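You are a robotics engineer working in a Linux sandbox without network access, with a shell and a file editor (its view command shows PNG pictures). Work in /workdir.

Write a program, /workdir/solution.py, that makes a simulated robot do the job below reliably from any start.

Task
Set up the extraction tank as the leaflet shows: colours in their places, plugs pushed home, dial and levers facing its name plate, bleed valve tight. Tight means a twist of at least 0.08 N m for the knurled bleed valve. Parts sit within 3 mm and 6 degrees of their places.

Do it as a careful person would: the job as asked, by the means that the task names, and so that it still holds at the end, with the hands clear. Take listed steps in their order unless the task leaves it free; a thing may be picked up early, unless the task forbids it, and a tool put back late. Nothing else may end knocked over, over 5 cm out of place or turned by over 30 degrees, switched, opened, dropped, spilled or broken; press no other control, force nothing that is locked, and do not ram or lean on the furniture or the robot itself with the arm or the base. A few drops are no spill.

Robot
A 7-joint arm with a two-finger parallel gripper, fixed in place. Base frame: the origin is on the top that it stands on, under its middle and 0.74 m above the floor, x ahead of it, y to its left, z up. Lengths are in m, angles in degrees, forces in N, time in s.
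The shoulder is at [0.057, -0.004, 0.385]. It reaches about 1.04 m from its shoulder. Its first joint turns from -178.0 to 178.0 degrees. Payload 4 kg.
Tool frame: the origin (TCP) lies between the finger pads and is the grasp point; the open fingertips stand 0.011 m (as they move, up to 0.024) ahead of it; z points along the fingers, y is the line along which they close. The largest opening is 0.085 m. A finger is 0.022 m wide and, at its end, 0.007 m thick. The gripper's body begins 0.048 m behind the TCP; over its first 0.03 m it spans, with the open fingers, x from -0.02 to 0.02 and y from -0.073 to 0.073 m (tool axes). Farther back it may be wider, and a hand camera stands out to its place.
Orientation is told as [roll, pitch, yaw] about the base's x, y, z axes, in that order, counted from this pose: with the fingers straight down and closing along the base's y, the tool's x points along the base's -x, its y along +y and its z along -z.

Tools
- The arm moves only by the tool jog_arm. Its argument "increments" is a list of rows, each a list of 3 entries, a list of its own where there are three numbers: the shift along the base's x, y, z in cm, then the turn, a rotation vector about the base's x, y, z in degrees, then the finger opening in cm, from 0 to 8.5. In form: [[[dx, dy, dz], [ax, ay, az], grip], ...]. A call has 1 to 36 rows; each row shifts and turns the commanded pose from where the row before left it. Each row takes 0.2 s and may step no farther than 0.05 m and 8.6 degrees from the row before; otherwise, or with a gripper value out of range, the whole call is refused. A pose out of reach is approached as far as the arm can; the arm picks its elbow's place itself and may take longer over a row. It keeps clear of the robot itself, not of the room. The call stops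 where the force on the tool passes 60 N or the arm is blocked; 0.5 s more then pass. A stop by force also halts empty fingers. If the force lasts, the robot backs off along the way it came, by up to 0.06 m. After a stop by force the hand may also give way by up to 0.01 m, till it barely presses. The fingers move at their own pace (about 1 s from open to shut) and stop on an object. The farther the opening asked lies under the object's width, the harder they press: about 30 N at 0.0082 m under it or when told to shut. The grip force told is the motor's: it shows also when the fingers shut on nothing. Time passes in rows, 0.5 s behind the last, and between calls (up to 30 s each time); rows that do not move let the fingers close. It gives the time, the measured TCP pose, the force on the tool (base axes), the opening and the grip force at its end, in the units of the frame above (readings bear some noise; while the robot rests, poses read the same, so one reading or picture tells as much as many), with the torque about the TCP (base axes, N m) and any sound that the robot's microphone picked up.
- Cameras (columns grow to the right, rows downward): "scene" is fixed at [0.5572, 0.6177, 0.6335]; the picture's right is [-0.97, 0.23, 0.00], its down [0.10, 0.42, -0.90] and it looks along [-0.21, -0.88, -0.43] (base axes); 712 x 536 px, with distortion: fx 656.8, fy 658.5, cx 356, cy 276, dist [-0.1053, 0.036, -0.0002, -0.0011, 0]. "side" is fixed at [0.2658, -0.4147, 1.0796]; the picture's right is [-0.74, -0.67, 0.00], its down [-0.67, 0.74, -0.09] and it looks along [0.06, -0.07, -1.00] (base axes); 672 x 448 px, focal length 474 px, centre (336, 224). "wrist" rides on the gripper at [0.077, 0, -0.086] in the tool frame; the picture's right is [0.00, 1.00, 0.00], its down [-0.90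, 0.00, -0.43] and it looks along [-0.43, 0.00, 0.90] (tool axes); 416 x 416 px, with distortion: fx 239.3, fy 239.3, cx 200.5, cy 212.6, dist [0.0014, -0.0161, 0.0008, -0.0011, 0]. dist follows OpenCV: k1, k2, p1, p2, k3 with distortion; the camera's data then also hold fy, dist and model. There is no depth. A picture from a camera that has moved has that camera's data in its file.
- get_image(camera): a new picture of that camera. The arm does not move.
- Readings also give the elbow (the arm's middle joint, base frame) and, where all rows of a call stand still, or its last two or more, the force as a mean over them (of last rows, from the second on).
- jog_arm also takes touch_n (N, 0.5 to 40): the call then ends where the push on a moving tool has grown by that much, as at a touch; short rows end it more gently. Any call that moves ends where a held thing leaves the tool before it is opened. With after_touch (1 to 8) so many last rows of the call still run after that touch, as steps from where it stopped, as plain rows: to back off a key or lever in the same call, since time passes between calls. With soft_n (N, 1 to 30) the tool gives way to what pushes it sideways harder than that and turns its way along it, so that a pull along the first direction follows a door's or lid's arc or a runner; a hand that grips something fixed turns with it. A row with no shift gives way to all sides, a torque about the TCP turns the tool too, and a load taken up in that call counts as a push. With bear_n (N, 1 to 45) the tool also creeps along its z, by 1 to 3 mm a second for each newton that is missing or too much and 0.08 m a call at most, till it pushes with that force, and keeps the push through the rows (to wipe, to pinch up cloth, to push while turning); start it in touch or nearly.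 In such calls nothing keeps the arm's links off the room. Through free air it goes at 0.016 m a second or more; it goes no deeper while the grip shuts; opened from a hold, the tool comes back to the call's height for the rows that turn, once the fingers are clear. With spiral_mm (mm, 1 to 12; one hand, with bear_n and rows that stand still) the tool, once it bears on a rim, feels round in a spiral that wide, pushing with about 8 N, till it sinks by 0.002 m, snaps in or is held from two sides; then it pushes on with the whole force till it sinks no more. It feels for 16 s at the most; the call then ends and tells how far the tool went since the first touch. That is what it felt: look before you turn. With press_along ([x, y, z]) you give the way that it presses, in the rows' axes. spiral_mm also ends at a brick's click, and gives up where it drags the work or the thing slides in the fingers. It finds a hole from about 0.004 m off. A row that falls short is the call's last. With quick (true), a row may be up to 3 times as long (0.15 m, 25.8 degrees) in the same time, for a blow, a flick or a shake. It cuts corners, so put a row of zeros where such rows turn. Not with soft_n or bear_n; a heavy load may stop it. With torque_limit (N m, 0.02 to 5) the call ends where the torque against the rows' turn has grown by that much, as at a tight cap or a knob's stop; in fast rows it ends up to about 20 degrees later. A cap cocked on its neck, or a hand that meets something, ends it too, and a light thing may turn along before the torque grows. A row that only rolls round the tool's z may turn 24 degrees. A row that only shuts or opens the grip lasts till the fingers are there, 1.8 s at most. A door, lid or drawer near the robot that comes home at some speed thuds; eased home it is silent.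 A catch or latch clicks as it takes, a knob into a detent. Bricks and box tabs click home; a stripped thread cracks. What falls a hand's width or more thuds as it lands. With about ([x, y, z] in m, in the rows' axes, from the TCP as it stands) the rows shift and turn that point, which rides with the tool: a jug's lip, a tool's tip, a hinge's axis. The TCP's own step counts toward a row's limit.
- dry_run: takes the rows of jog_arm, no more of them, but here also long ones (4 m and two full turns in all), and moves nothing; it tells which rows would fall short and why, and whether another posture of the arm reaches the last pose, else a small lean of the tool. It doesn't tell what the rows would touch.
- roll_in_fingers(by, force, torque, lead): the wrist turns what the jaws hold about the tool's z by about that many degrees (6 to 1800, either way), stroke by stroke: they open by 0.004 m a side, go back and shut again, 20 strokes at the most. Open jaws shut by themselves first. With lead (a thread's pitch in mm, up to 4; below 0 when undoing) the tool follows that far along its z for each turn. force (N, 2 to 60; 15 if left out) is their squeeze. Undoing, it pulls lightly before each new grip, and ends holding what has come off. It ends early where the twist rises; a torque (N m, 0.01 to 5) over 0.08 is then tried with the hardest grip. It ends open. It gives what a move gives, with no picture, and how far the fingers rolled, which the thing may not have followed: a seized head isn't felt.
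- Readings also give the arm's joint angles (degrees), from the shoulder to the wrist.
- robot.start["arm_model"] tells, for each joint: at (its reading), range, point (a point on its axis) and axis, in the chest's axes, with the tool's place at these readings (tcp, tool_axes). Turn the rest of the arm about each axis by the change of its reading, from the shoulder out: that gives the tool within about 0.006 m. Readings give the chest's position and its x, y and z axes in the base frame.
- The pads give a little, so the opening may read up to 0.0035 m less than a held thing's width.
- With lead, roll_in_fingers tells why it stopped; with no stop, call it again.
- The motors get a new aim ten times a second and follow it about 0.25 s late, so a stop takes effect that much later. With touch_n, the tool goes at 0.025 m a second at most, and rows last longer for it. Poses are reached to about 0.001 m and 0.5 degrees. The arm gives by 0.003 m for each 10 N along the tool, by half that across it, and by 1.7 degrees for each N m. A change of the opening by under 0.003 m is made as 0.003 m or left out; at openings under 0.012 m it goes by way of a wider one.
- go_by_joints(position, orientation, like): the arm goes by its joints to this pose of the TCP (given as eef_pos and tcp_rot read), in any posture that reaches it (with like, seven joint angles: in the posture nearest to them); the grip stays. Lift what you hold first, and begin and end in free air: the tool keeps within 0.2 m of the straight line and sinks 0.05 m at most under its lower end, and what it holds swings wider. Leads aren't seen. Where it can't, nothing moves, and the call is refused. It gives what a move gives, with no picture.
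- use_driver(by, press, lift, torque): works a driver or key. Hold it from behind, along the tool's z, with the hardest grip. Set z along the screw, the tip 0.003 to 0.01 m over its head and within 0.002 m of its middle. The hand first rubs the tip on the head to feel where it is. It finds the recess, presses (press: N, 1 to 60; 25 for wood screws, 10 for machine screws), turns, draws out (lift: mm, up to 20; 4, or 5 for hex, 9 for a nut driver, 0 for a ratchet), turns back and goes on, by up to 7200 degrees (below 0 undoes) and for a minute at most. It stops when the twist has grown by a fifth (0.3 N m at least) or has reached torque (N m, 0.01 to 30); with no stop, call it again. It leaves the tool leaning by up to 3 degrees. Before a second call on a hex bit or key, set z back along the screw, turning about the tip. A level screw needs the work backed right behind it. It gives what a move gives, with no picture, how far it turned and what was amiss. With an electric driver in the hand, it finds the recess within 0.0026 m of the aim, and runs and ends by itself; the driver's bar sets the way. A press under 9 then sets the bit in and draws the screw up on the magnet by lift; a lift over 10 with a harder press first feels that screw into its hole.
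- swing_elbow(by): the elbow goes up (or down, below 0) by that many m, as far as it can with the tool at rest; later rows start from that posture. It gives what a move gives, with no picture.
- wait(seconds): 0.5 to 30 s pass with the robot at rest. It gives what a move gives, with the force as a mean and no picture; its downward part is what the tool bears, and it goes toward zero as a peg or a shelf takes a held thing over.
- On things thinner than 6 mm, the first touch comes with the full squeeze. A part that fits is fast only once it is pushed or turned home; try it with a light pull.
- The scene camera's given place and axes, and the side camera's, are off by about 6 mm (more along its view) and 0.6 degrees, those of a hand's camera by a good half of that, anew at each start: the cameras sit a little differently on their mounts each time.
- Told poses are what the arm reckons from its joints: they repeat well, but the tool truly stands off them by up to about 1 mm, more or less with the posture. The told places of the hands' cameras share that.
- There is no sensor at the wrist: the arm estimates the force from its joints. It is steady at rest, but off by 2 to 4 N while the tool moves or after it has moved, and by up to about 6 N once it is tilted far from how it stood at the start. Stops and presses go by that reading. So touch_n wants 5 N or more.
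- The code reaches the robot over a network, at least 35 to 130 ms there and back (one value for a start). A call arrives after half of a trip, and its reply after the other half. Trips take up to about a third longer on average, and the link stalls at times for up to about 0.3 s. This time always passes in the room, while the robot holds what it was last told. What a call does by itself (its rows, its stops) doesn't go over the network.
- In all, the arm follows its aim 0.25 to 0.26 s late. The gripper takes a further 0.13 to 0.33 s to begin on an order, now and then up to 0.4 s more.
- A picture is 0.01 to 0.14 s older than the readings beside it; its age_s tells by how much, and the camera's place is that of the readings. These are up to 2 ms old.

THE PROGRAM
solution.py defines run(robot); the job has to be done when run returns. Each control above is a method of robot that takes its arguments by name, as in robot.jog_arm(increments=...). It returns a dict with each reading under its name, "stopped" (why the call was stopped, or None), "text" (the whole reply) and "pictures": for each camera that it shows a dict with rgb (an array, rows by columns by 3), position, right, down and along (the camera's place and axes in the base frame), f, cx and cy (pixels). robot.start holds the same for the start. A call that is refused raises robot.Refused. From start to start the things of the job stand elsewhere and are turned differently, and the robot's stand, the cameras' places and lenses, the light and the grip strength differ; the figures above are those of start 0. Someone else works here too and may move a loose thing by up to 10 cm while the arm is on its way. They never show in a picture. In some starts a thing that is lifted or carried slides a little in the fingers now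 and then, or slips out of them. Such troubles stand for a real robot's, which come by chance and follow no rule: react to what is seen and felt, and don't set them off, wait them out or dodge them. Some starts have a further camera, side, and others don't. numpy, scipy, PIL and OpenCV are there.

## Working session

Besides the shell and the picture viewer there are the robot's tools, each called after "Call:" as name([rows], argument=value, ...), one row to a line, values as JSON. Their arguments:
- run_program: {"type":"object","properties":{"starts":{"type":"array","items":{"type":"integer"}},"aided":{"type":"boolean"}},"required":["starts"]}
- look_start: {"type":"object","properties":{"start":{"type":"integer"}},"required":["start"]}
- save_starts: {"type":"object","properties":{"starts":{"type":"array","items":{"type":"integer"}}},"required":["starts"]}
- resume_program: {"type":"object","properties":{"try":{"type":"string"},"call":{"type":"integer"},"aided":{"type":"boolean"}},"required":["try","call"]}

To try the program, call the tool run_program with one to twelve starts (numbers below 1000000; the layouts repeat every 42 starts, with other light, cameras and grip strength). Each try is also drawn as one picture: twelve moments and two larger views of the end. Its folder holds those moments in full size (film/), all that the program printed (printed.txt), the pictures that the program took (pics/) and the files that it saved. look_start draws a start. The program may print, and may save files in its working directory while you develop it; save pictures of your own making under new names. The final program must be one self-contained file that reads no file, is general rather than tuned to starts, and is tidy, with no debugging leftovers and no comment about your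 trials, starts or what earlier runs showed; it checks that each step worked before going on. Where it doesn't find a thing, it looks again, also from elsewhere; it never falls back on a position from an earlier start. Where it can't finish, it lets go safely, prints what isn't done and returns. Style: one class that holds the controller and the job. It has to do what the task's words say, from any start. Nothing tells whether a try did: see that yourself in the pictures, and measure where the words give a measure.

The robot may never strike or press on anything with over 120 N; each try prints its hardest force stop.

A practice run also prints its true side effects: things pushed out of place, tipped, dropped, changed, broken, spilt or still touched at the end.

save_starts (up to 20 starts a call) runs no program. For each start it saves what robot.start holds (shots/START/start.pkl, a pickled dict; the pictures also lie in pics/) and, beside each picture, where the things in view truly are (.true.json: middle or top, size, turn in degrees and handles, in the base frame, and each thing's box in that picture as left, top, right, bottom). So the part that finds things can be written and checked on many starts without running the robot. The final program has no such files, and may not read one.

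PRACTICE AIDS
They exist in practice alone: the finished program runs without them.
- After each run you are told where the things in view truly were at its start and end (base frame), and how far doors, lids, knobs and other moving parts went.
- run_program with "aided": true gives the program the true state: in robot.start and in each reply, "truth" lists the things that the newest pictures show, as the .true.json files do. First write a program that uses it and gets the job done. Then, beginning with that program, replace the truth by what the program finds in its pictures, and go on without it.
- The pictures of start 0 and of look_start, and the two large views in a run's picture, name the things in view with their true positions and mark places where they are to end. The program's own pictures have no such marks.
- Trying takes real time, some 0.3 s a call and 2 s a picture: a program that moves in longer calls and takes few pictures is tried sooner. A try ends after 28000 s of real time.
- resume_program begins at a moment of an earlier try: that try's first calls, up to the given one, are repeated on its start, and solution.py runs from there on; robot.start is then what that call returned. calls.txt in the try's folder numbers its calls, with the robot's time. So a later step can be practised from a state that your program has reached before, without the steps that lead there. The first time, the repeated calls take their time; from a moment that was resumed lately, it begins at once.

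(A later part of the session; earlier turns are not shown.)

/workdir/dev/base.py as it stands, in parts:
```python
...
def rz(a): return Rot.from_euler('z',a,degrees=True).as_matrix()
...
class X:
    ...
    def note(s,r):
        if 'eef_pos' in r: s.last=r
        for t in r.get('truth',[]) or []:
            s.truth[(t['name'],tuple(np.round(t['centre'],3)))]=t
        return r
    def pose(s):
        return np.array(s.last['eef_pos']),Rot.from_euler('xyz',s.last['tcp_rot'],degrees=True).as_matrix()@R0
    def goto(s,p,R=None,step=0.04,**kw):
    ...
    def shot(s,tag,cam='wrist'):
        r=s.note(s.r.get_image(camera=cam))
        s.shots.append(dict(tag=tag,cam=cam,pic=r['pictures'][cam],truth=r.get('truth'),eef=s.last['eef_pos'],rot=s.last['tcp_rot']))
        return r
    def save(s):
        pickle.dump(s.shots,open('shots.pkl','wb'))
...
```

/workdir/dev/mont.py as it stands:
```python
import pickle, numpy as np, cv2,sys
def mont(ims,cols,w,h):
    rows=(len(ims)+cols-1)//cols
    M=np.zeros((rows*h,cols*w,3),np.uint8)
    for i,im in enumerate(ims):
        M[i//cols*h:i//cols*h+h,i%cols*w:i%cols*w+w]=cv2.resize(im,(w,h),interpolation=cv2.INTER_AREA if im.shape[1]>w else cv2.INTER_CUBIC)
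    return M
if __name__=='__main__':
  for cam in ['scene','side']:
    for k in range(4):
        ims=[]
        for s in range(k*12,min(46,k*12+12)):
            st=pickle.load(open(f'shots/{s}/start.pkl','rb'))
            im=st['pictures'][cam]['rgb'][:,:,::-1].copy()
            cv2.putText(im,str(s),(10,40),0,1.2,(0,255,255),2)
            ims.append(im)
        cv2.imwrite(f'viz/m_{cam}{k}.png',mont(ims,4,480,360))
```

```bash
cd /workdir; ls runs/005_start13 runs/005_start13/pics | head -40; head -c 6000 runs/005_start13/printed.txt | cut -c1-900; head -20 runs/005_start13/calls.txt | cut -c1-250
```

```text
runs/005_start13:
calls.txt
film
film.png
pics
printed.txt
shots.pkl
solution.py

runs/005_start13/pics:
000_scene.json
000_scene.png
000_side.json
000_side.png
000_wrist.json
000_wrist.png
002_wrist.json
002_wrist.png
006_wrist.json
006_wrist.png
008_wrist.json
008_wrist.png
011_wrist.json
011_wrist.png
015_wrist.json
015_wrist.png
018_wrist.json
018_wrist.png
021_wrist.json
021_wrist.png
025_wrist.json
025_wrist.png
027_wrist.json
027_wrist.png
029_wrist.json
029_wrist.png
032_wrist.json
032_wrist.png
034_wrist.json
034_wrist.png
dict_keys(['stopped', 'text', 'clock', 'eef_pos', 'tcp_rot', 'wrist_force', 'wrist_torque', 'width', 'grip_force', 'joint angles', 'elbow', 'chest position', 'chest axes', 'truth', 'pictures', 'arm_model'])
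[{'name': 'extraction tank', 'centre': [0.746, -0.139, 0.036], 'size': [0.176, 0.1, 0.072], 'yaw': 56.0, 'tilt': 0, 'foot_top_z': [0.0, 0.072]}, {'name': 'white tube rack', 'centre': [0.933, -0.348, 0.021], 'size': [0.158, 0.082, 0.03], 'yaw': -50.0, 'tilt': 0, 'foot_top_z': [0.006, 0.036]}, {'name': 'teal tank lid', 'centre': [0.794, -0.385, 0.021], 'size': [0.176, 0.1, 0.03], 'yaw': 139.0, 'tilt': 0, 'foot_top_z': [0.006, 0.036]}, {'name': 'red collection tube', 'centre': [0.446, -0.154, 0.025], 'size': [0.018, 0.018, 0.05], 'yaw': 176.0, 'tilt': 0, 'foot_top_z': [0.0, 0.05]}, {'name': 'yellow collection tube', 'centre': [0.417, -0.035, 0.031], 'size': [0.018, 0.018, 0.05], 'yaw': 135.0, 'tilt': 0, 'foot_top_z': [0.006, 0.056]}, {'name': 'blue collection tube', 'centre': [0.406, -0.088, 0.025], 'size': [0.018, 0.018, 0.05], 'yaw': -48.0, 'tilt': 0, 'foot_top_z': [0.0, 0.05]}, {'name': 
1.0190818309783936 dict_keys(['stopped', 'text', 'clock', 'eef_pos', 'tcp_rot', 'wrist_force', 'wrist_torque', 'width', 'grip_force', 'joint angles', 'elbow', "joints allow a turn about the tool's z of", 'chest position', 'chest axes', 'truth', 'pictures']) clock: 1.2
eef_pos: [0.4162, 0.3239, 0.3798]
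tcp_rot: [0.1, -0.1, 0.0]
wrist_force: [0.1, 2.2, 2.9]
wrist_torque: [-0.25, -0.01, 0.06]
width: 0.0851
grip_force: 0.1
joint angles: [35.1, 25.4, -11.0, 79.2, 4.9, 75.8, 133.8]
elbow: [0.2101, 0.0979, 0.766]
joints allow a turn about the tool's z of: [360.0, -90.0]
chest position: [-0.0, -0.0, 0.3846]
chest axes: [[1.0, 0.0, 0.0], [0.0, 1.0, 0.0], [0.0, 0.0, 1.0]] []
1.0141422748565674 dict_keys(['stopped', 'text', 'taken', 'truth', 'pictures']) taken
extraction tank [ 0.7785 -0.139   0.1252] [0.6838, -0.0182, 0.1904] [0.0, 18.8, 0.1] None 6.5
extraction tank [ 0.7419 -0.1319  0.1306] [0.7424, -0.1311, 0.1303] [0.2, 0.5, -60.1] None 8.7
white tube rack [ 0.9655 -0.348   0.1102] [0.7624, -0.1517, 0.1465] [-0.9, 2.3, -54.8] None 10.8
white tube rack [ 0.9289 -0.3409  0.1156] [0.7628, -0.1537, 0.1493] [-0.8, 2.2, -54.8] None 12.4
teal tank lid [ 0.8265 -0.385   0.1102] [0.7625, -0.1561, 0.1496] [-0.8, 2.2, -54.3] None 13.9
teal tank lid [ 0.7899 -0.3779  0.1156] [0.762, -0.1655, 0.1478] [-0.6, 2.0, -54.3] None 15.4
red collection tube [ 0.4785 -0.154   0.105 ] [0.4782, -0.1545, 0.1056] [-0.1, 25.4, -0.2] None 18.9
red collection tube [ 0.4472 -0.156   0.105 ] [0.4473, -0.1559, 0.1041] [0.1, 0.9, -60.0] None 21.4
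yellow collection tube [ 0.4495 -0.035   0.105 ] [0.449, -0.035, 0.105] [0.3, 25.1, 0.2] None 23.8
yellow collection tube [ 0.4182 -0.037   0.105 ] [0.418, -0.0366, 0.1047] [0.0, 0.7, -60.2] None 26.2
blue collection tube [ 0.4385 -0.088   0.105 ] [0.4398, -0.0884, 0.1043] [0.0, 25.5, 0.2] None 28.6
blue collection tube [ 0.4072 -0.09    0.105 ] [0.4076, -0.0904, 0.1054] [-0.1, 0.1, -60.2] None 31.0
vacuum gauge [0.6665 0.069  0.105 ] [0.6596, 0.0656, 0.1054] [-0.4, 25.2, -1.6] None 35.0
vacuum gauge [0.6352 0.067  0.105 ] [0.6349, 0.066, 0.1053] [0.0, 0.5, -60.1] None 37.4
knurled bleed valve [0.5765 0.078  0.105 ] [0.5765, 0.0786, 0.1051] [-0.1, 25.4, 0.2] None 39.9
knurled bleed valve [0.5452 0.076  0.105 ] [0.5454, 0.0757, 0.1057] [0.0, 0.4, -60.3] None 42.3
white stopcock [ 0.3905 -0.018   0.105 ] [0.3913, -0.0177, 0.1052] [0.1, 25.5, 0.2] None 45.7
white stopcock [ 0.3592 -0.02    0.105 ] [0.3594, -0.0205, 0.1048] [-0.1, 0.6, -60.1] None 48.2
red sorbent cartridge [0.4635 0.096  0.105 ] [0.4628, 0.0951, 0.1051] [-0.1, 25.6, 0.0] None 52.3
red sorbent cartridge [0.4322 0.094  0.105 ] [0.4323, 0.0946, 0.1048] [0.0, 0.7, -59.9] None 55.4
white stopcock [0.5585 0.003  0.105 ] [0.5586, 0.0031, 0.1055] [0.0, 25.1, -0.1] None 59.5
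white stopcock [0.5272 0.001  0.105 ] [0.5274, 0.0014, 0.1049] [0.0, 0.6, -60.3] None 61.9
yellow sorbent cartridge [ 0.5435 -0.091   0.1102] [0.5435, -0.0907, 0.1105] [0.6, 25.5, 0.7] None 64.2
yellow sorbent cartridge [ 0.5122 -0.093   0.118 ] [0.5118, -0.0945, 0.1177] [-0.3, 0.4, -60.5] None 66.6
white stopcock [0.5245 0.1    0.105 ] [0.5244, 0.1003, 0.1045] [-0.2, 25.4, 0.0] None 70.2
white stopcock [0.4932 0.098  0.105 ] [0.493, 0.0977, 0.1051] [-0.2, 0.7, -60.0] None 73.5
blue sorbent cartridge [0.4405 0.045  0.105 ] [0.4409, 0.0444, 0.1046] [0.7, 25.3, 0.0] None 75.9
blue sorbent cartridge [0.4092 0.043  0.105 ] [0.4089, 0.0423, 0.1057] [-0.6, 0.5, -60.3] None 78.3
1 1.2 s jog_arm
2 1.3 s get_image
3 2.0 s jog_arm
4 6.5 s jog_arm
5 6.5 s get_image
6 8.7 s jog_arm
7 8.7 s get_image
8 9.5 s jog_arm
9 10.8 s jog_arm
10 10.9 s get_image
11 11.6 s jog_arm
12 12.4 s jog_arm
13 12.4 s get_image
14 13.2 s jog_arm
15 13.9 s jog_arm
16 13.9 s get_image
17 14.7 s jog_arm
18 15.4 s jog_arm
19 15.5 s get_image
20 16.2 s jog_arm
```

View /workdir/runs/005_start13/film.png

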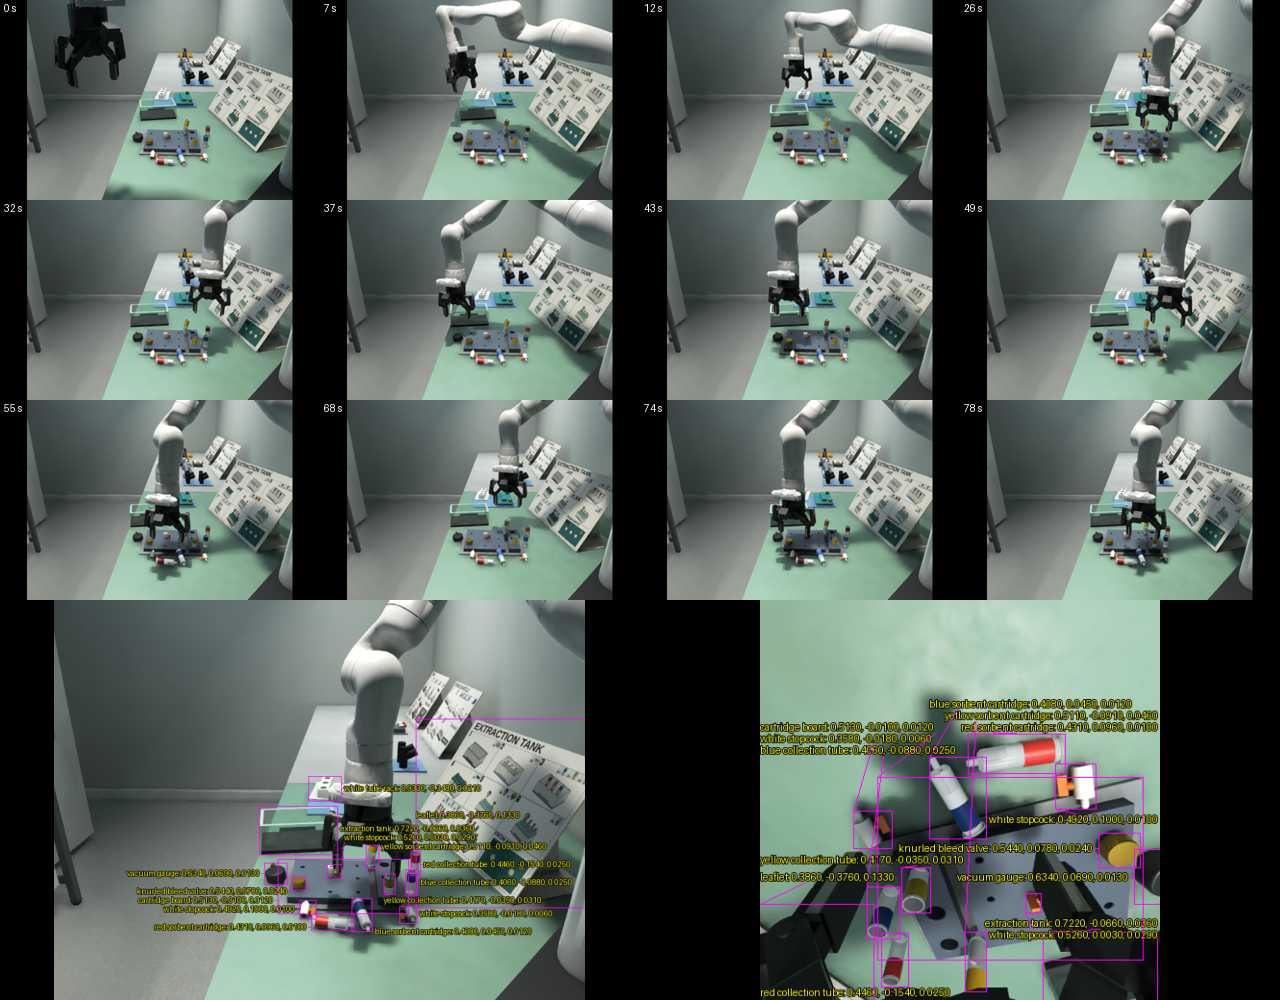

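```bash
cd /workdir; cat > dev/show.py <<'E'
import pickle,sys,cv2,numpy as np
sys.path.insert(0,'/workdir/dev')
from mont import mont
S=pickle.load(open(sys.argv[1]+'/shots.pkl','rb'))
idx=[int(i) for i in sys.argv[2].split(',')]
crop=int(sys.argv[3]); cols=int(sys.argv[4]); size=int(sys.argv[5])
ims=[]
for i in idx:
    p=S[i]['pic']; im=p['rgb'][:,:,::-1]
    if crop: 
        cx,cy=int(p['cx']),int(p['cy']); im=im[max(0,cy-crop):cy+crop,max(0,cx-crop):cx+crop]
    im=cv2.resize(im,(size,size),interpolation=cv2.INTER_CUBIC); cv2.putText(im,f"{i} {S[i]['tag']}",(3,15),0,.5,(0,0,255),1)
    ims.append(im)
cv2.imwrite('/workdir/viz/a.png',mont(ims,cols,size,size))
E
python3 dev/show.py runs/005_start13 7,8,9,13,14,15,16,17,18,19,20,21,22,23,24,25,26,27 60 6 320; cp viz/a.png viz/b.png;  python3 dev/show.py runs/005_start13 1,2,5 0 3 624
```

```text
(no output)
```

View /workdir/viz/b.png

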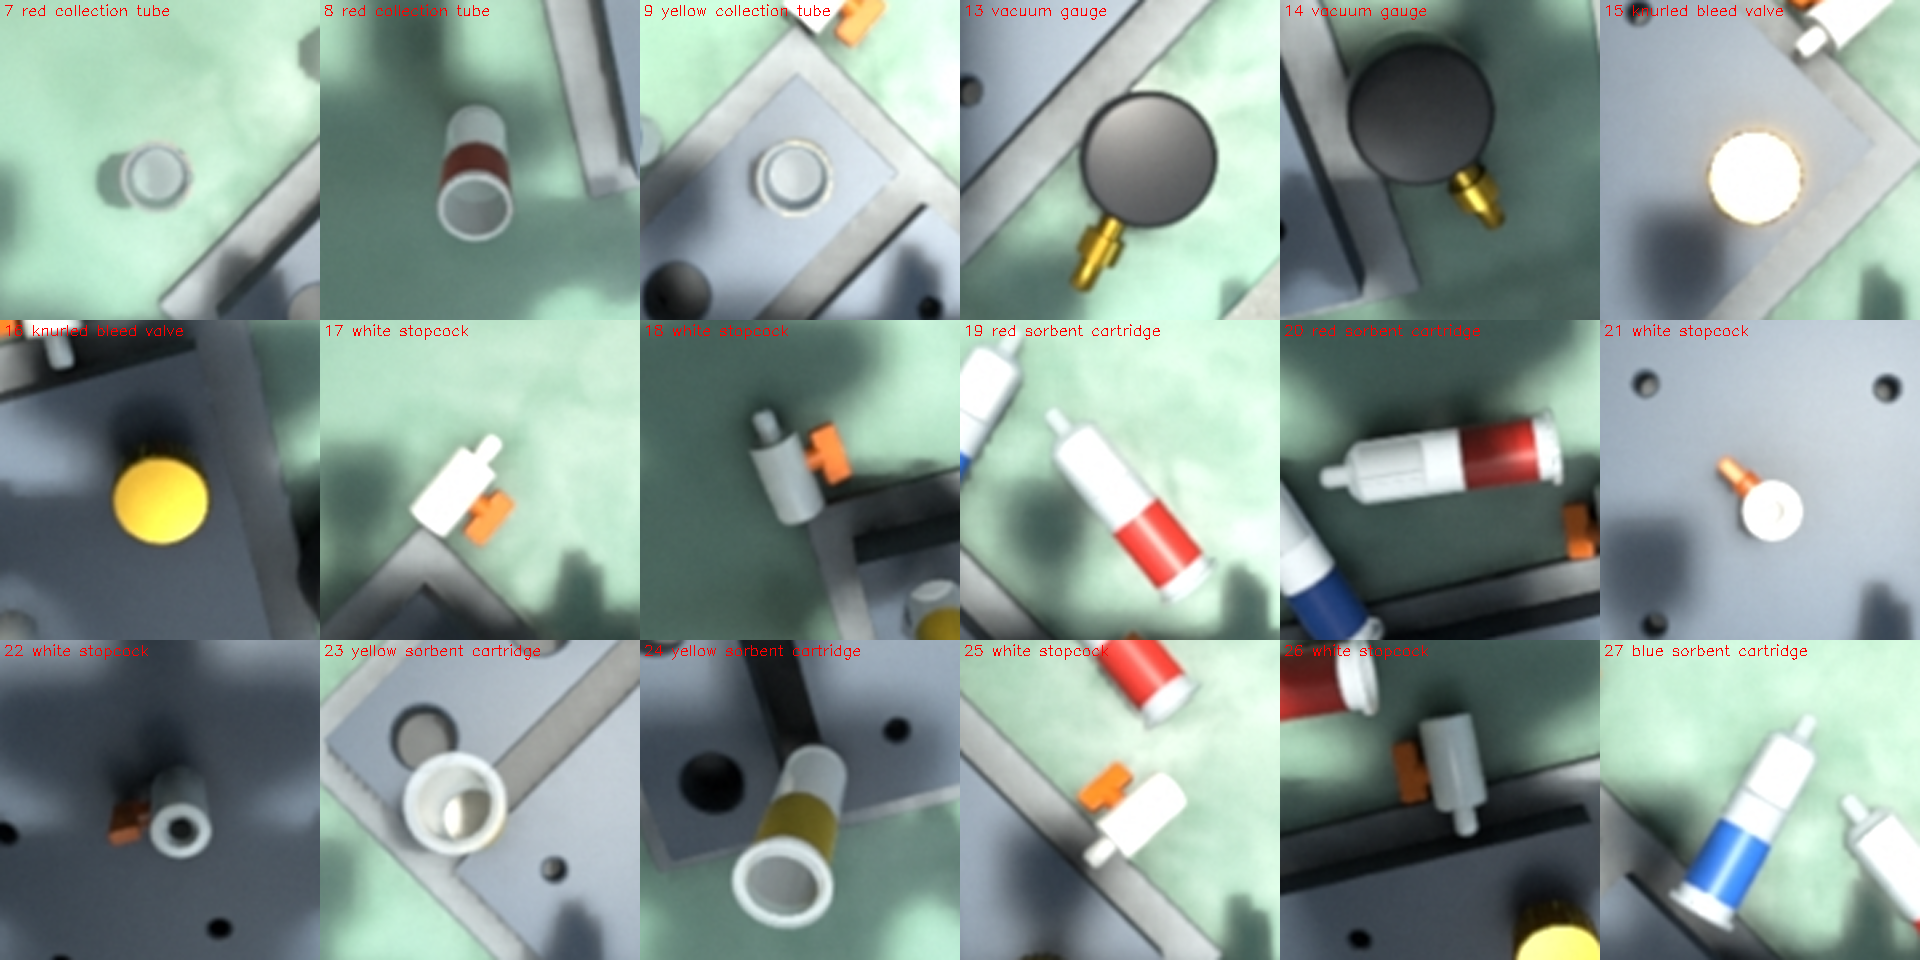

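View /workdir/viz/a.png

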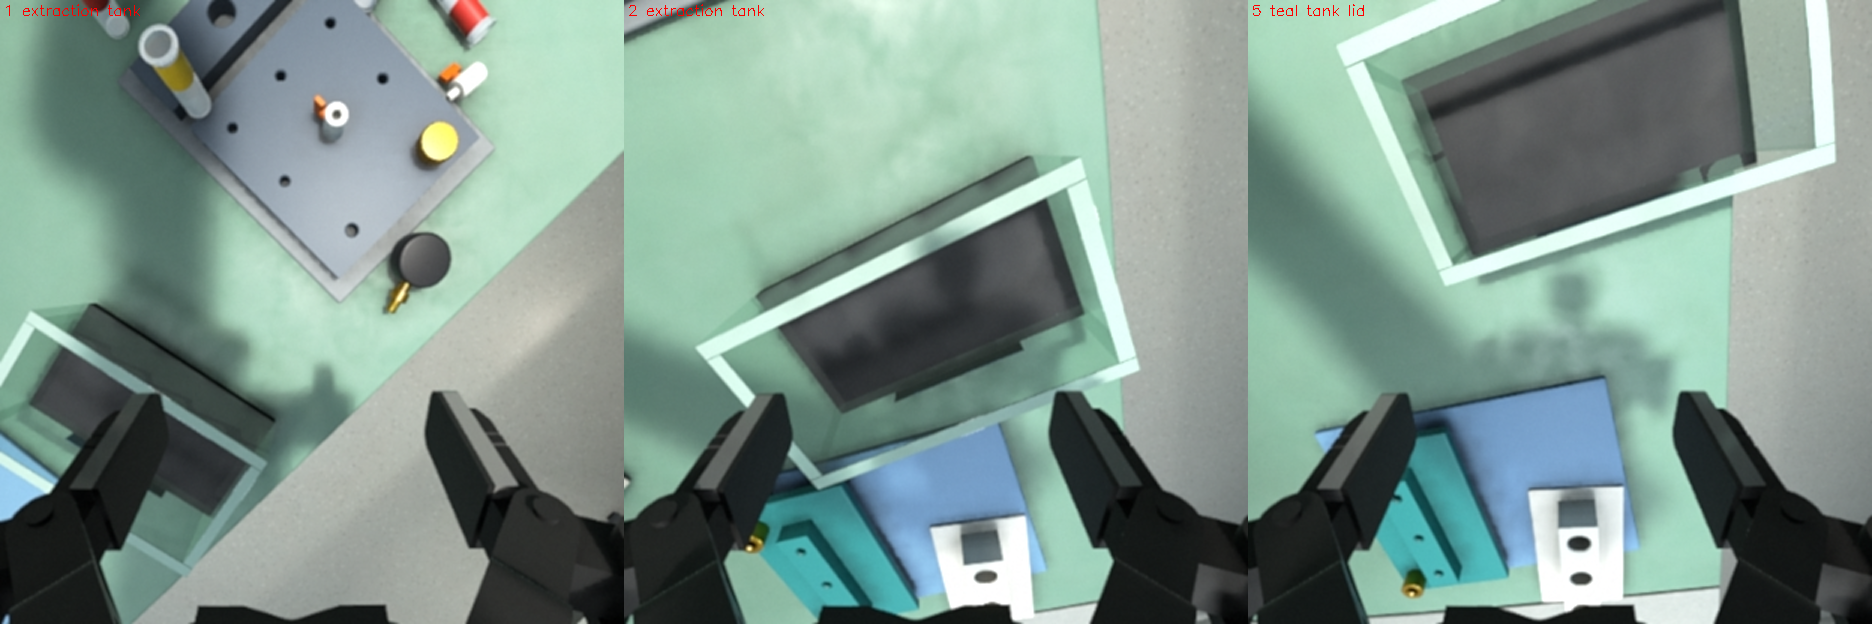

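```bash
cd /workdir; cat > dev/truth.py <<'E'
import json,glob,pickle,numpy as np
def things(s):
    th={}
    for f in glob.glob(f'/workdir/shots/{s}/pics/*.true.json'):
        for t in json.load(open(f))['things']:
            th.setdefault((t['name'],tuple(t['centre'])),t)
    return list(th.values())
def get(s,name):
    return [t for t in things(s) if name in t['name']]
E
python3 - <<'E'
import sys; sys.path.insert(0,'dev')
from truth import *
for s in range(42):
    o=f'{s:2d} '
    for n in ['tube rack','tank lid','extraction tank']:
        t=get(s,n)[0]; c=np.array(t['centre'][:2])-[0.06,0]; d=np.linalg.norm(c); az=np.degrees(np.arctan2(c[1],c[0]))
        a=(t['yaw']-az+90)%180-90
        o+=f"{n.split()[-1]} d={d:.3f} az={az:4.0f} a={a:4.0f} | "
    t=get(s,'extraction tank')[0]; l=get(s,'tank lid')[0]
    o+=f"tank yaw-az {(t['yaw']-az+180)%360-180:5.0f} lid-tank {(l['yaw']-t['yaw']+180)%360-180:5.0f}"
    print(o)
E
```

```text
 0 rack d=0.800 az= -69 a=   1 | lid d=0.830 az= -80 a=  10 | tank d=0.524 az= -62 a=  73 | tank yaw-az  -107 lid-tank    99
 1 rack d=0.885 az=  26 a= -32 | lid d=0.859 az=  15 a=  67 | tank d=0.644 az=  34 a=  30 | tank yaw-az  -150 lid-tank  -162
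 2 rack d=0.886 az=  30 a= -28 | lid d=0.808 az=  21 a= -20 | tank d=0.630 az=  34 a=  57 | tank yaw-az    57 lid-tank   -90
 3 rack d=0.875 az= -22 a=  32 | lid d=0.819 az= -32 a=  -1 | tank d=0.625 az= -20 a=  64 | tank yaw-az    64 lid-tank   103
 4 rack d=0.870 az= -17 a=  52 | lid d=0.799 az= -29 a= -43 | tank d=0.576 az= -15 a=  21 | tank yaw-az    21 lid-tank   102
 5 rack d=0.953 az= -22 a= -18 | lid d=0.837 az= -28 a= -21 | tank d=0.694 az= -13 a=  58 | tank yaw-az    58 lid-tank    86
 6 rack d=0.863 az= -23 a= -30 | lid d=0.856 az= -32 a=   6 | tank d=0.632 az= -14 a= -80 | tank yaw-az   -80 lid-tank  -112
 7 rack d=0.839 az= -24 a= -18 | lid d=0.825 az= -34 a= -13 | tank d=0.650 az= -14 a= -49 | tank yaw-az   -49 lid-tank    16
 8 rack d=0.886 az= -19 a= -18 | lid d=0.834 az= -28 a=  -6 | tank d=0.628 az= -15 a=   0 | tank yaw-az     0 lid-tank   161
 9 rack d=0.940 az=  25 a= -21 | lid d=0.819 az=  16 a= -28 | tank d=0.642 az=  34 a=  33 | tank yaw-az  -147 lid-tank   -79
10 rack d=0.836 az= -22 a= -28 | lid d=0.787 az= -30 a= -20 | tank d=0.566 az= -21 a=  27 | tank yaw-az    27 lid-tank   124
11 rack d=0.890 az= -26 a= -33 | lid d=0.800 az= -34 a= -26 | tank d=0.611 az= -31 a=  81 | tank yaw-az   -99 lid-tank  -110
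12 rack d=0.857 az= -24 a= -25 | lid d=0.814 az= -32 a= -17 | tank d=0.608 az= -23 a=  15 | tank yaw-az    15 lid-tank   139
13 rack d=0.940 az= -22 a= -28 | lid d=0.829 az= -28 a= -13 | tank d=0.700 az= -11 a=  67 | tank yaw-az    67 lid-tank    83
14 rack d=0.813 az= -20 a=  64 | lid d=0.788 az= -33 a= -19 | tank d=0.615 az= -12 a=  78 | tank yaw-az    78 lid-tank    62
15 rack d=0.784 az= -20 a= -29 | lid d=0.782 az= -31 a=  69 | tank d=0.528 az= -13 a= -13 | tank yaw-az   167 lid-tank  -116
16 rack d=0.848 az= -27 a= -29 | lid d=0.865 az= -36 a= -21 | tank d=0.529 az= -27 a=  85 | tank yaw-az    85 lid-tank  -115
17 rack d=0.916 az= -19 a= -62 | lid d=0.849 az= -28 a= -26 | tank d=0.645 az= -13 a= -10 | tank yaw-az   -10 lid-tank   149
18 rack d=0.870 az= -21 a= -21 | lid d=0.891 az= -32 a=  71 | tank d=0.623 az= -22 a=  40 | tank yaw-az    40 lid-tank    21
19 rack d=0.874 az=  32 a= -45 | lid d=0.846 az=  21 a= -20 | tank d=0.555 az=  39 a=  55 | tank yaw-az    55 lid-tank   -93
20 rack d=0.823 az= -76 a= -10 | lid d=0.812 az= -84 a=  -2 | tank d=0.619 az= -76 a=  77 | tank yaw-az  -103 lid-tank   -87
21 rack d=0.810 az= -23 a= -24 | lid d=0.771 az= -31 a= -16 | tank d=0.551 az= -24 a=  11 | tank yaw-az  -169 lid-tank   -34
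22 rack d=0.860 az= -25 a= -85 | lid d=0.782 az= -37 a=  -7 | tank d=0.496 az= -24 a=  61 | tank yaw-az  -119 lid-tank    99
23 rack d=0.850 az= -26 a=  11 | lid d=0.790 az= -36 a= -19 | tank d=0.508 az= -25 a= -64 | tank yaw-az   116 lid-tank  -146
24 rack d=0.868 az= -26 a=   5 | lid d=0.836 az= -35 a=  -0 | tank d=0.580 az= -26 a=  85 | tank yaw-az    85 lid-tank    86
25 rack d=0.878 az=  25 a= -31 | lid d=0.823 az=  18 a= -24 | tank d=0.634 az=  34 a=  42 | tank yaw-az    42 lid-tank    98
26 rack d=0.927 az= -16 a= -71 | lid d=0.843 az= -25 a= -13 | tank d=0.644 az= -13 a= -51 | tank yaw-az   129 lid-tank    26
27 rack d=0.863 az=  26 a= -28 | lid d=0.875 az=  18 a= -21 | tank d=0.595 az=  25 a= -20 | tank yaw-az   160 lid-tank    -8
28 rack d=0.908 az=  26 a= -14 | lid d=0.818 az=  14 a= -20 | tank d=0.627 az=  27 a= -18 | tank yaw-az   -18 lid-tank   165
29 rack d=0.927 az= -22 a= -61 | lid d=0.815 az= -30 a= -15 | tank d=0.630 az= -16 a=  61 | tank yaw-az  -119 lid-tank   -90
30 rack d=0.908 az=  23 a= -38 | lid d=0.816 az=  15 a=  -7 | tank d=0.618 az=  25 a=  72 | tank yaw-az    72 lid-tank   -89
31 rack d=0.932 az= -16 a=  56 | lid d=0.830 az= -25 a= -33 | tank d=0.625 az= -13 a=  63 | tank yaw-az    63 lid-tank  -108
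32 rack d=0.852 az= -19 a= -42 | lid d=0.818 az= -27 a= -33 | tank d=0.569 az= -17 a= -63 | tank yaw-az   117 lid-tank  -160
33 rack d=0.808 az= -75 a= -15 | lid d=0.830 az= -87 a=   5 | tank d=0.613 az= -73 a=  86 | tank yaw-az   -94 lid-tank   -95
34 rack d=0.837 az= -25 a=  69 | lid d=0.792 az= -36 a= -16 | tank d=0.491 az= -23 a=  53 | tank yaw-az    53 lid-tank    98
35 rack d=0.882 az=  25 a= -10 | lid d=0.864 az=  14 a= -14 | tank d=0.630 az=  28 a=  85 | tank yaw-az   -95 lid-tank  -113
36 rack d=0.877 az= -27 a=   7 | lid d=0.834 az= -36 a=  -5 | tank d=0.621 az= -20 a= -21 | tank yaw-az   -21 lid-tank  -180
37 rack d=0.900 az=  25 a= -19 | lid d=0.874 az=  16 a= -12 | tank d=0.585 az=  24 a= -10 | tank yaw-az   170 lid-tank   170
38 rack d=0.883 az= -17 a=  83 | lid d=0.801 az= -30 a= -23 | tank d=0.651 az= -12 a=  46 | tank yaw-az  -134 lid-tank    93
39 rack d=0.846 az= -20 a= -39 | lid d=0.777 az= -27 a= -32 | tank d=0.589 az= -17 a= -90 | tank yaw-az    90 lid-tank    48
40 rack d=0.877 az= -22 a= -28 | lid d=0.775 az= -32 a=   2 | tank d=0.567 az= -13 a=  36 | tank yaw-az  -144 lid-tank   -53
41 rack d=0.898 az= -26 a=  -1 | lid d=0.766 az= -33 a= -14 | tank d=0.527 az= -22 a= -12 | tank yaw-az   -12 lid-tank   167
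```

```bash
cd /workdir; python3 - <<'E'
import pickle,numpy as np
from scipy.spatial.transform import Rotation as Rot
np.set_printoptions(precision=4,suppress=True,linewidth=200)
R0=np.diag([-1.,1.,-1.])
for s in list(range(0,46,3)):
    st=pickle.load(open(f'shots/{s}/start.pkl','rb'))
    w=st['pictures']['wrist']
    R=Rot.from_euler('xyz',st['tcp_rot'],degrees=True).as_matrix()@R0
    am=st['arm_model']; P=np.array(am['point'])
    print(s,R.T@(w['position']-st['eef_pos']),R.T@w['along'],R.T@w['right'],w['f'],w['cx'],w['cy'],w['rgb'].shape[:2],w.get('dist'),st['chest position'],P[0],st['pictures']['scene']['f'])
E
python3 - <<'E'
import pickle,numpy as np,cv2,sys
sys.path.insert(0,'/workdir/dev')
from mont import mont
ims=[]
for s in [0,1,2,3,4,5,7,9,14,19,20,22,25,30,33,35,37,41]:
    st=pickle.load(open(f'/workdir/shots/{s}/start.pkl','rb')); im=st['pictures']['wrist']['rgb'][:,:,::-1].copy(); cv2.putText(im,str(s),(10,400),0,1,(0,255,255),2); ims.append(im)
cv2.imwrite('/workdir/viz/a.png',mont(ims,6,300,300))
E
```

```text
0 [ 0.0759 -0.0007 -0.0871] [-0.4317 -0.0012  0.9019] [-0.0005  1.      0.001 ] 239.3 200.5 212.6 (416, 416) [ 0.0014 -0.0161  0.0008 -0.0011  0.    ] [-0.0002, -0.0, 0.3849] [ 0.06    0.     -0.1283] 656.8
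3 [ 0.0773 -0.0011 -0.0873] [-0.4289  0.0022  0.9034] [ 0.0019  1.     -0.0015] 239.3 200.5 212.6 (416, 416) [ 0.0014 -0.0161  0.0008 -0.0011  0.    ] [-0.0001, -0.0002, 0.3849] [ 0.06    0.     -0.1283] 561.0
6 [ 0.0776  0.0012 -0.0873] [-0.4313 -0.0001  0.9022] [0.0015 1.     0.0009] 239.3 200.5 212.6 (416, 416) [ 0.0014 -0.0161  0.0008 -0.0011  0.    ] [-0.0001, 0.0, 0.3849] [ 0.06    0.     -0.1283] 576.3
9 [ 0.0784 -0.0005 -0.0876] [-0.4307  0.0012  0.9025] [ 0.0005  1.     -0.0012] 239.3 200.5 212.6 (416, 416) [ 0.0014 -0.0161  0.0008 -0.0011  0.    ] [-0.0, -0.0, 0.3846] [ 0.06    0.     -0.1283] 656.8
12 [ 0.0753  0.0004 -0.0875] [-0.4306 -0.0002  0.9025] [-0.0006  1.     -0.0001] 239.3 200.5 212.6 (416, 416) [ 0.0014 -0.0161  0.0008 -0.0011  0.    ] [-0.0001, -0.0001, 0.3848] [ 0.06    0.     -0.1283] 572.6
15 [ 0.0773  0.0016 -0.0872] [-0.4318 -0.0006  0.902 ] [0.0003 1.     0.0008] 239.3 200.5 212.6 (416, 416) [ 0.0014 -0.0161  0.0008 -0.0011  0.    ] [-0.0002, -0.0, 0.3849] [ 0.06    0.     -0.1283] 558.4
18 [ 0.0778 -0.0011 -0.0872] [-0.4296  0.0001  0.903 ] [-0.0013  1.     -0.0007] 239.3 200.5 212.6 (416, 416) [ 0.0014 -0.0161  0.0008 -0.0011  0.    ] [0.0002, 0.0002, 0.3846] [ 0.06    0.     -0.1283] 531.5
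21 [ 0.0777 -0.0009 -0.0871] [-0.432   0.0009  0.9019] [ 0.0012  1.     -0.0004] 239.3 200.5 212.6 (416, 416) [ 0.0014 -0.0161  0.0008 -0.0011  0.    ] [0.0, 0.0, 0.3847] [ 0.06    0.     -0.1283] 637.5
24 [ 0.0759  0.0012 -0.087 ] [-0.4294 -0.0011  0.9031] [-0.0011  1.      0.0007] 239.3 200.5 212.6 (416, 416) [ 0.0014 -0.0161  0.0008 -0.0011  0.    ] [0.0002, 0.0, 0.3848] [ 0.06    0.     -0.1283] 590.8
27 [ 0.0769 -0.0008 -0.0869] [-0.4324 -0.0009  0.9016] [0.0003 1.     0.001 ] 239.3 200.5 212.6 (416, 416) [ 0.0014 -0.0161  0.0008 -0.0011  0.    ] [0.0001, 0.0002, 0.3849] [ 0.06    0.     -0.1283] 623.1
30 [ 0.0775  0.0012 -0.0875] [-0.4308 -0.0009  0.9025] [-0.0004  1.      0.0008] 239.3 200.5 212.6 (416, 416) [ 0.0014 -0.0161  0.0008 -0.0011  0.    ] [-0.0, -0.0001, 0.3849] [ 0.06    0.     -0.1283] 630.1
33 [ 0.0771  0.0016 -0.0871] [-0.4308  0.0007  0.9024] [ 0.0008  1.     -0.0003] 239.3 200.5 212.6 (416, 416) [ 0.0014 -0.0161  0.0008 -0.0011  0.    ] [0.0001, -0.0001, 0.3847] [ 0.06    0.     -0.1283] 656.8
36 [ 0.0757 -0.001  -0.0874] [-0.43    0.0013  0.9028] [ 0.0007  1.     -0.0012] 239.3 200.5 212.6 (416, 416) [ 0.0014 -0.0161  0.0008 -0.0011  0.    ] [0.0002, -0.0001, 0.3848] [ 0.06    0.     -0.1283] 656.8
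39 [ 0.0754 -0.0007 -0.0874] [-0.4307 -0.0014  0.9025] [-0.0003  1.      0.0013] 239.3 200.5 212.6 (416, 416) [ 0.0014 -0.0161  0.0008 -0.0011  0.    ] [-0.0, -0.0001, 0.3848] [ 0.06    0.     -0.1283] 656.8
42 [ 0.0767  0.0011 -0.087 ] [-0.4298  0.0007  0.9029] [-0.0001  1.     -0.0007] 239.3 200.5 212.6 (416, 416) [ 0.0014 -0.0161  0.0008 -0.0011  0.    ] [0.0001, 0.0, 0.3848] [ 0.06    0.     -0.1283] 656.8
45 [ 0.0778 -0.0014 -0.0874] [-0.4311 -0.0009  0.9023] [0.0008 1.     0.0013] 239.3 200.5 212.6 (416, 416) [ 0.0014 -0.0161  0.0008 -0.0011  0.    ] [0.0001, 0.0, 0.3849] [ 0.06    0.     -0.1283] 656.8
```

View /workdir/viz/a.png

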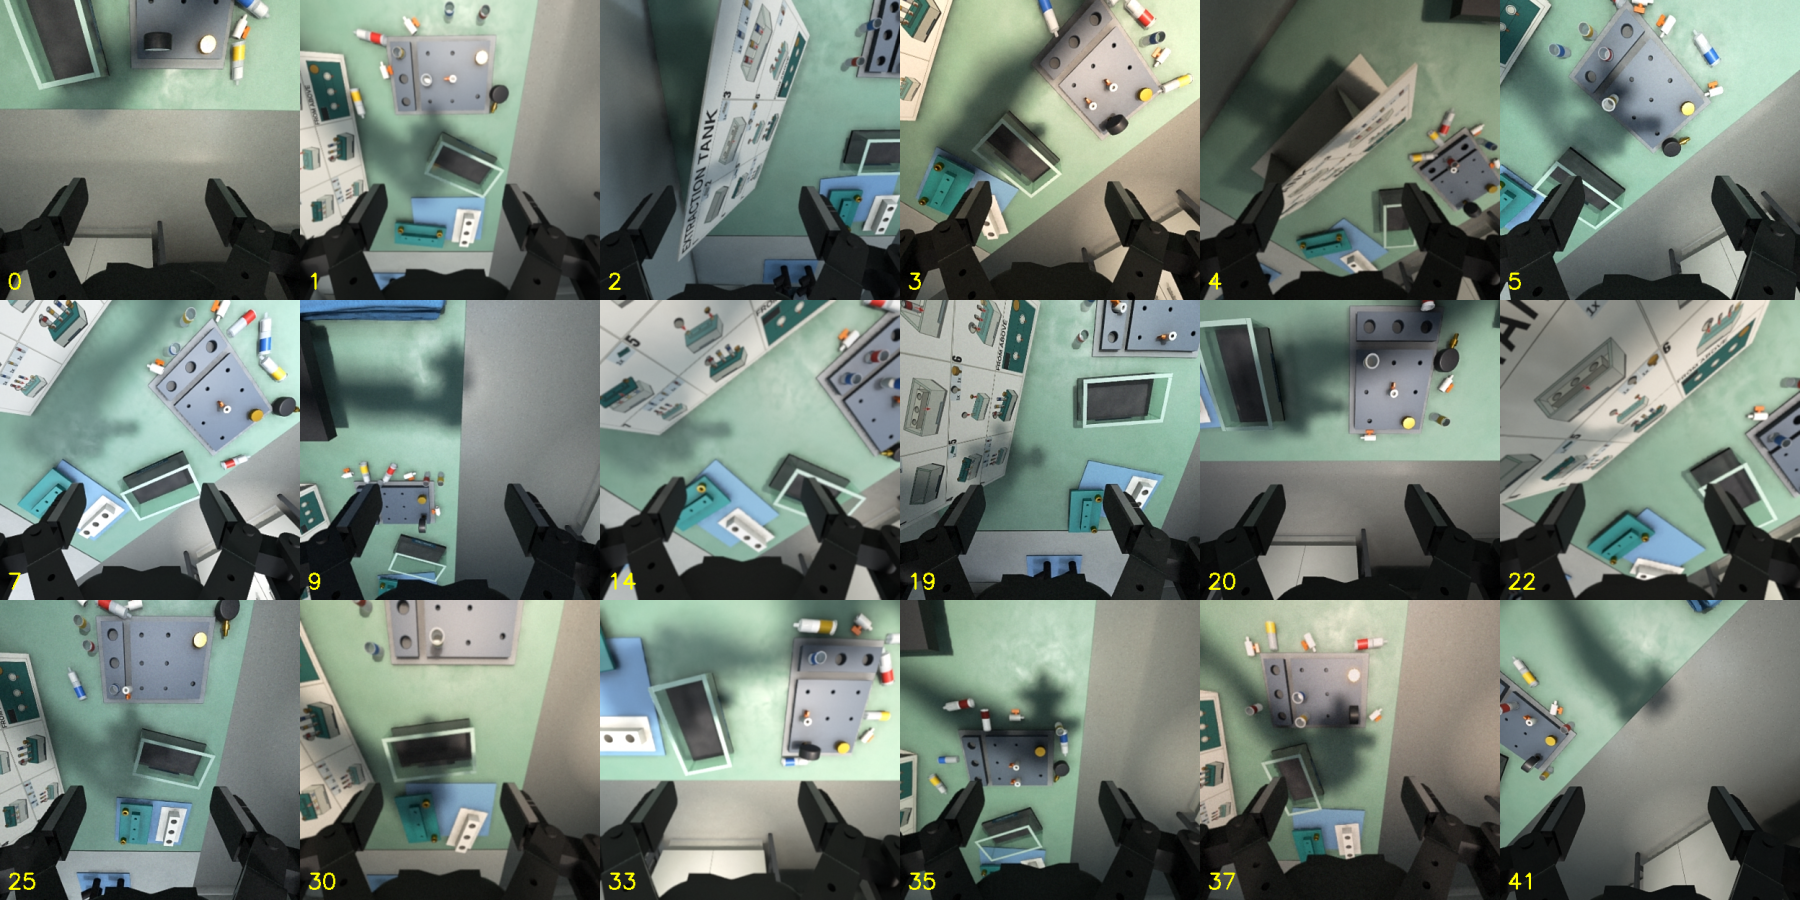

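```bash
cd /workdir; python3 - <<'E'
import pickle,numpy as np
from scipy.spatial.transform import Rotation as Rot
np.set_printoptions(precision=4,suppress=True,linewidth=200)
for s in [0,1,7]:
    am=pickle.load(open(f'shots/{s}/start.pkl','rb'))['arm_model']
    P=np.array(am['point']);A=np.array(am['axis']);q=np.array(am['at'])
    R=np.eye(3);t=np.zeros(3)
    for i in range(7):
        print(i,R@P[i]+t,R@A[i])
        Ri=Rot.from_rotvec(A[i]/np.linalg.norm(A[i])*-q[i],degrees=True).as_matrix()
        t=R@(P[i]-Ri@P[i])+t; R=R@Ri
    print('tcp',R@am['tcp']+t,(R@np.array(am['tool_axes']).T).T)
E
cat dev/base.py > solution.py; cat >> solution.py <<'E'
def run(robot):
    x=X(robot)
    sc=robot.start['pictures']['scene']
    def rep(tag,r): print(tag,r['clock'],r['eef_pos'],r['tcp_rot'],r['wrist_force'],r['width'],r['grip_force'],r['joint angles'],r['stopped'])
    c=sc['position']+sc['along']*0.52+sc['down']*0.10
    c[2]=0.10; c[0]-=0.0
    print(c)
    hd=np.degrees(np.arctan2(sc['along'][1],sc['along'][0]))
    p,R=x.pose()
    x.goto([p[0],p[1],0.3])
    x.goto([c[0],c[1],0.3],rz(hd+90)@R0)
    rep('a',x.goto(c))
    for k in range(2): rep('zero',x.note(robot.jog_arm(increments=[[[0,0,0],[0,0,0],8.5]])))
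    for k in range(5): rep('small',x.note(robot.jog_arm(increments=[[[0.03,0,0],[0,0,0],8.5]])))
    for k in range(3): rep('small',x.note(robot.jog_arm(increments=[[[-0.05,0,0],[0,0,0.3],8.5]])))
    for k in range(3): rep('servo',x.goto(c,rz(hd+90)@R0))
    rep('wait',x.note(robot.wait(seconds=1)))
    x.shot('side','scene'); x.shot('w')
    rep('b',x.goto(c,rz(hd+180)@R0))
    for g in [8.5,6,4.5,3.0,1.8,0]:
        x.grip=g
        rep('grip',x.note(robot.jog_arm(increments=[[[0,0,0],[0,0,0],g]])))
        x.shot(f'front{g}','scene'); x.shot(f'w{g}')
    rep('b',x.goto(c,rz(hd+90)@R0))
    x.shot('side','scene')
    print(robot.dry_run(increments=[[[70,0,0],[0,0,0],0]]))
    x.save()
E
```

```text
0 [ 0.06    0.     -0.1283] [0. 0. 1.]
1 [ 0.06   -0.0054 -0.    ] [0.0001 1.     0.    ]
2 [ 0.06   -0.0118  0.2105] [ 0.      0.     -0.9999]
3 [ 0.0599 -0.0054  0.4208] [-0.      1.     -0.0001]
4 [0.0599 0.001  0.6293] [ 0.0001 -0.0001 -1.    ]
5 [0.0599 0.0012 0.7352] [-0.0001  1.     -0.0001]
6 [0.0599 0.0014 0.9027] [ 0. -0. -1.]
tcp [0.06   0.0014 1.0447] [[-1.     -0.0001 -0.    ]
 [ 0.0001 -1.      0.    ]
 [-0.      0.      1.    ]]
0 [ 0.06    0.     -0.1283] [0. 0. 1.]
1 [ 0.06   -0.0054  0.    ] [-0.  1.  0.]
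2 [ 0.06   -0.0117  0.2104] [ 0.0001  0.     -1.    ]
3 [ 0.06   -0.0054  0.4208] [-0.      1.      0.0001]
4 [0.06   0.001  0.6292] [ 0.0001  0.0002 -1.    ]
5 [0.0599 0.0011 0.7352] [-0.      1.      0.0001]
6 [0.0599 0.0013 0.9026] [ 0.      0.0001 -1.    ]
tcp [0.0599 0.0013 1.0447] [[-1.      0.     -0.    ]
 [-0.     -1.     -0.0001]
 [-0.     -0.0001  1.    ]]
0 [ 0.06    0.     -0.1283] [0. 0. 1.]
1 [ 0.06   -0.0054  0.    ] [0.0001 1.     0.    ]
2 [ 0.06   -0.0117  0.2104] [-0.0001 -0.     -1.    ]
3 [ 0.0601 -0.0053  0.4208] [ 0.0001  1.     -0.    ]
4 [0.0601 0.001  0.6292] [-0.     -0.     -0.9999]
5 [0.0601 0.0012 0.7351] [ 0.0002  1.     -0.    ]
6 [0.0601 0.0014 0.9025] [-0. -0. -1.]
tcp [0.0601 0.0014 1.0446] [[-1.      0.0001  0.    ]
 [-0.0001 -1.      0.    ]
 [ 0.      0.      1.    ]]
```

Call:
run_program(starts=[20], aided=true)

```text
start 20: the program ran to its end; ended at 34 s after 41 calls; force stops 0; side effects: none; picture: runs/006_start20/film.png
truly, at the start (base frame, m): extraction tank middle [0.206, -0.602, 0.036], turned -179.0 degrees; white tube rack middle [0.259, -0.799, 0.021], turned 94.0 degrees; teal tank lid middle [0.139, -0.808, 0.021], turned 94.0 degrees; red collection tube middle [0.049, -0.369, 0.009], turned 91.0 degrees; yellow collection tube middle [0.285, -0.21, 0.025], turned -14.0 degrees; blue collection tube middle [0.055, -0.223, 0.025], turned 131.0 degrees; vacuum gauge middle [0.16, -0.214, 0.013], turned 76.0 degrees; knurled bleed valve middle [0.29, -0.28, 0.024], turned 90.0 degrees; white stopcock middle [0.327, -0.36, 0.008], turned 0.0 degrees; red sorbent cartridge middle [0.056, -0.273, 0.012], turned 129.0 degrees; white stopcock middle [0.224, -0.32, 0.029], turned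 -90.0 degrees; yellow sorbent cartridge middle [0.177, -0.37, 0.047], turned 90.0 degrees; white stopcock middle [0.216, -0.199, 0.006], turned 60.0 degrees; blue sorbent cartridge middle [0.05, -0.335, 0.01], turned -132.0 degrees; cartridge board middle [0.205, -0.32, 0.012], turned 90.0 degrees
truly, at the end (base frame, m): extraction tank middle [0.206, -0.602, 0.036], turned -179.0 degrees; white tube rack middle [0.259, -0.799, 0.021], turned 94.0 degrees; teal tank lid middle [0.139, -0.808, 0.021], turned 94.0 degrees; red collection tube middle [0.049, -0.369, 0.009], turned 91.0 degrees; yellow collection tube middle [0.285, -0.21, 0.025], turned -14.0 degrees; blue collection tube middle [0.055, -0.223, 0.025], turned 131.0 degrees; vacuum gauge middle [0.16, -0.214, 0.013], turned 76.0 degrees; knurled bleed valve middle [0.29, -0.28, 0.024], turned 90.0 degrees; white stopcock middle [0.327, -0.36, 0.008], turned 0.0 degrees; red sorbent cartridge middle [0.056, -0.273, 0.012], turned 129.0 degrees; white stopcock middle [0.224, -0.32, 0.029], turned -90.0 degrees; yellow sorbent cartridge middle [0.177, -0.37, 0.047], turned 90.0 degrees; white stopcock middle [0.216, -0.199, 0.006], turned 60.0 degrees; blue sorbent cartridge middle [0.05, -0.335, 0.01], turned -132.0 degrees; cartridge board middle [0.205, -0.32, 0.012], turned 90.0 degrees
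 m and 0.0 degrees; no clear posture reaches the last pose from here)', 'would fall short': 'row 1 (row 1: joint 7 at its end (1 is at the shoulder); short by 0.247 m and 0.0 degrees; no clear posture reaches the last pose from here)', 'truth': [{'name': 'extraction tank', 'centre': [0.206, -0.602, 0.036], 'size': [0.176, 0.1, 0.072], 'yaw': -179.0, 'tilt': 0, 'foot_top_z': [0.0, 0.072]}, {'name': 'white tube rack', 'centre': [0.259, -0.799, 0.021], 'size': [0.158, 0.082, 0.03], 'yaw': 94.0, 'tilt': 0, 'foot_top_z': [0.006, 0.036]}, {'name': 'teal tank lid', 'centre': [0.139, -0.808, 0.021], 'size': [0.176, 0.1, 0.03], 'yaw': 94.0, 'tilt': 0, 'foot_top_z': [0.006, 0.036]}, {'name': 'red collection tube', 'centre': [0.049, -0.369, 0.009], 'size': [0.018, 0.018, 0.05], 'yaw': 91.0, 'tilt': 90, 'foot_top_z': [-0.002, 0.019]}, {'name': 'yellow collection tube', 'centre': [0.285, -0.21, 0.025], 'size': [0.018, 0.018, 0.05], 'yaw': -14.0, 'tilt': 0, 'foot_top_z': [0.0, 0.05]}, {'name': 'blue collection tube', 'centre': [0.055, -0.223, 0.025], 'size': [0.018, 0.018, 0.05], 'yaw': 131.0, 'tilt': 0, 'foot_top_z': [0.0, 0.05]}, {'name': 'vacuum gauge', 'centre': [0.16, -0.214, 0.013], 'size': [0.042, 0.02, 0.067], 'yaw': 76.0, 'tilt': 88, 'foot_top_z': [-0.002, 0.027]}, {'name': 'knurled bleed valve', 'centre': [0.29, -0.28, 0.024], 'size': [0.026, 0.026, 0.029], 'yaw': 90.0, 'tilt': 0, 'foot_top_z': [0.009, 0.038]}, {'name': 'white stopcock', 'centre': [0.327, -0.36, 0.008], 'size': [0.015, 0.026, 0.035], 'yaw': 0.0, 'tilt': 90, 'foot_top_z': [0.0, 0.016]}, {'name': 'red sorbent cartridge', 'centre': [0.056, -0.273, 0.012], 'size': [0.022, 0.022, 0.071], 'yaw': 129.0, 'tilt': 82, 'foot_top_z': [-0.005, 0.03]}, {'name': 'white stopcock', 'centre': [0.224, -0.32, 0.029], 'size': [0.015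, 0.026, 0.035], 'yaw': -90.0, 'tilt': 0, 'foot_top_z': [0.011, 0.046]}, {'name': 'yellow sorbent cartridge', 'centre': [0.177, -0.37, 0.047], 'size': [0.022, 0.022, 0.071], 'yaw': 90.0, 'tilt': 0, 'foot_top_z': [0.011, 0.082]}, {'name': 'white stopcock', 'centre': [0.216, -0.199, 0.006], 'size': [0.015, 0.026, 0.035], 'yaw': 60.0, 'tilt': 90, 'foot_top_z': [-0.005, 0.016]}, {'name': 'blue sorbent cartridge', 'centre': [0.05, -0.335, 0.01], 'size': [0.022, 0.022, 0.071], 'yaw': -132.0, 'tilt': 88, 'foot_top_z': [-0.004, 0.024]}, {'name': 'cartridge board', 'centre': [0.205, -0.32, 0.012], 'size': [0.17, 0.24, 0.024], 'yaw': 90.0, 'tilt': 0, 'foot_top_z': [0.0, 0.024]}], 'pictures': {}}
```

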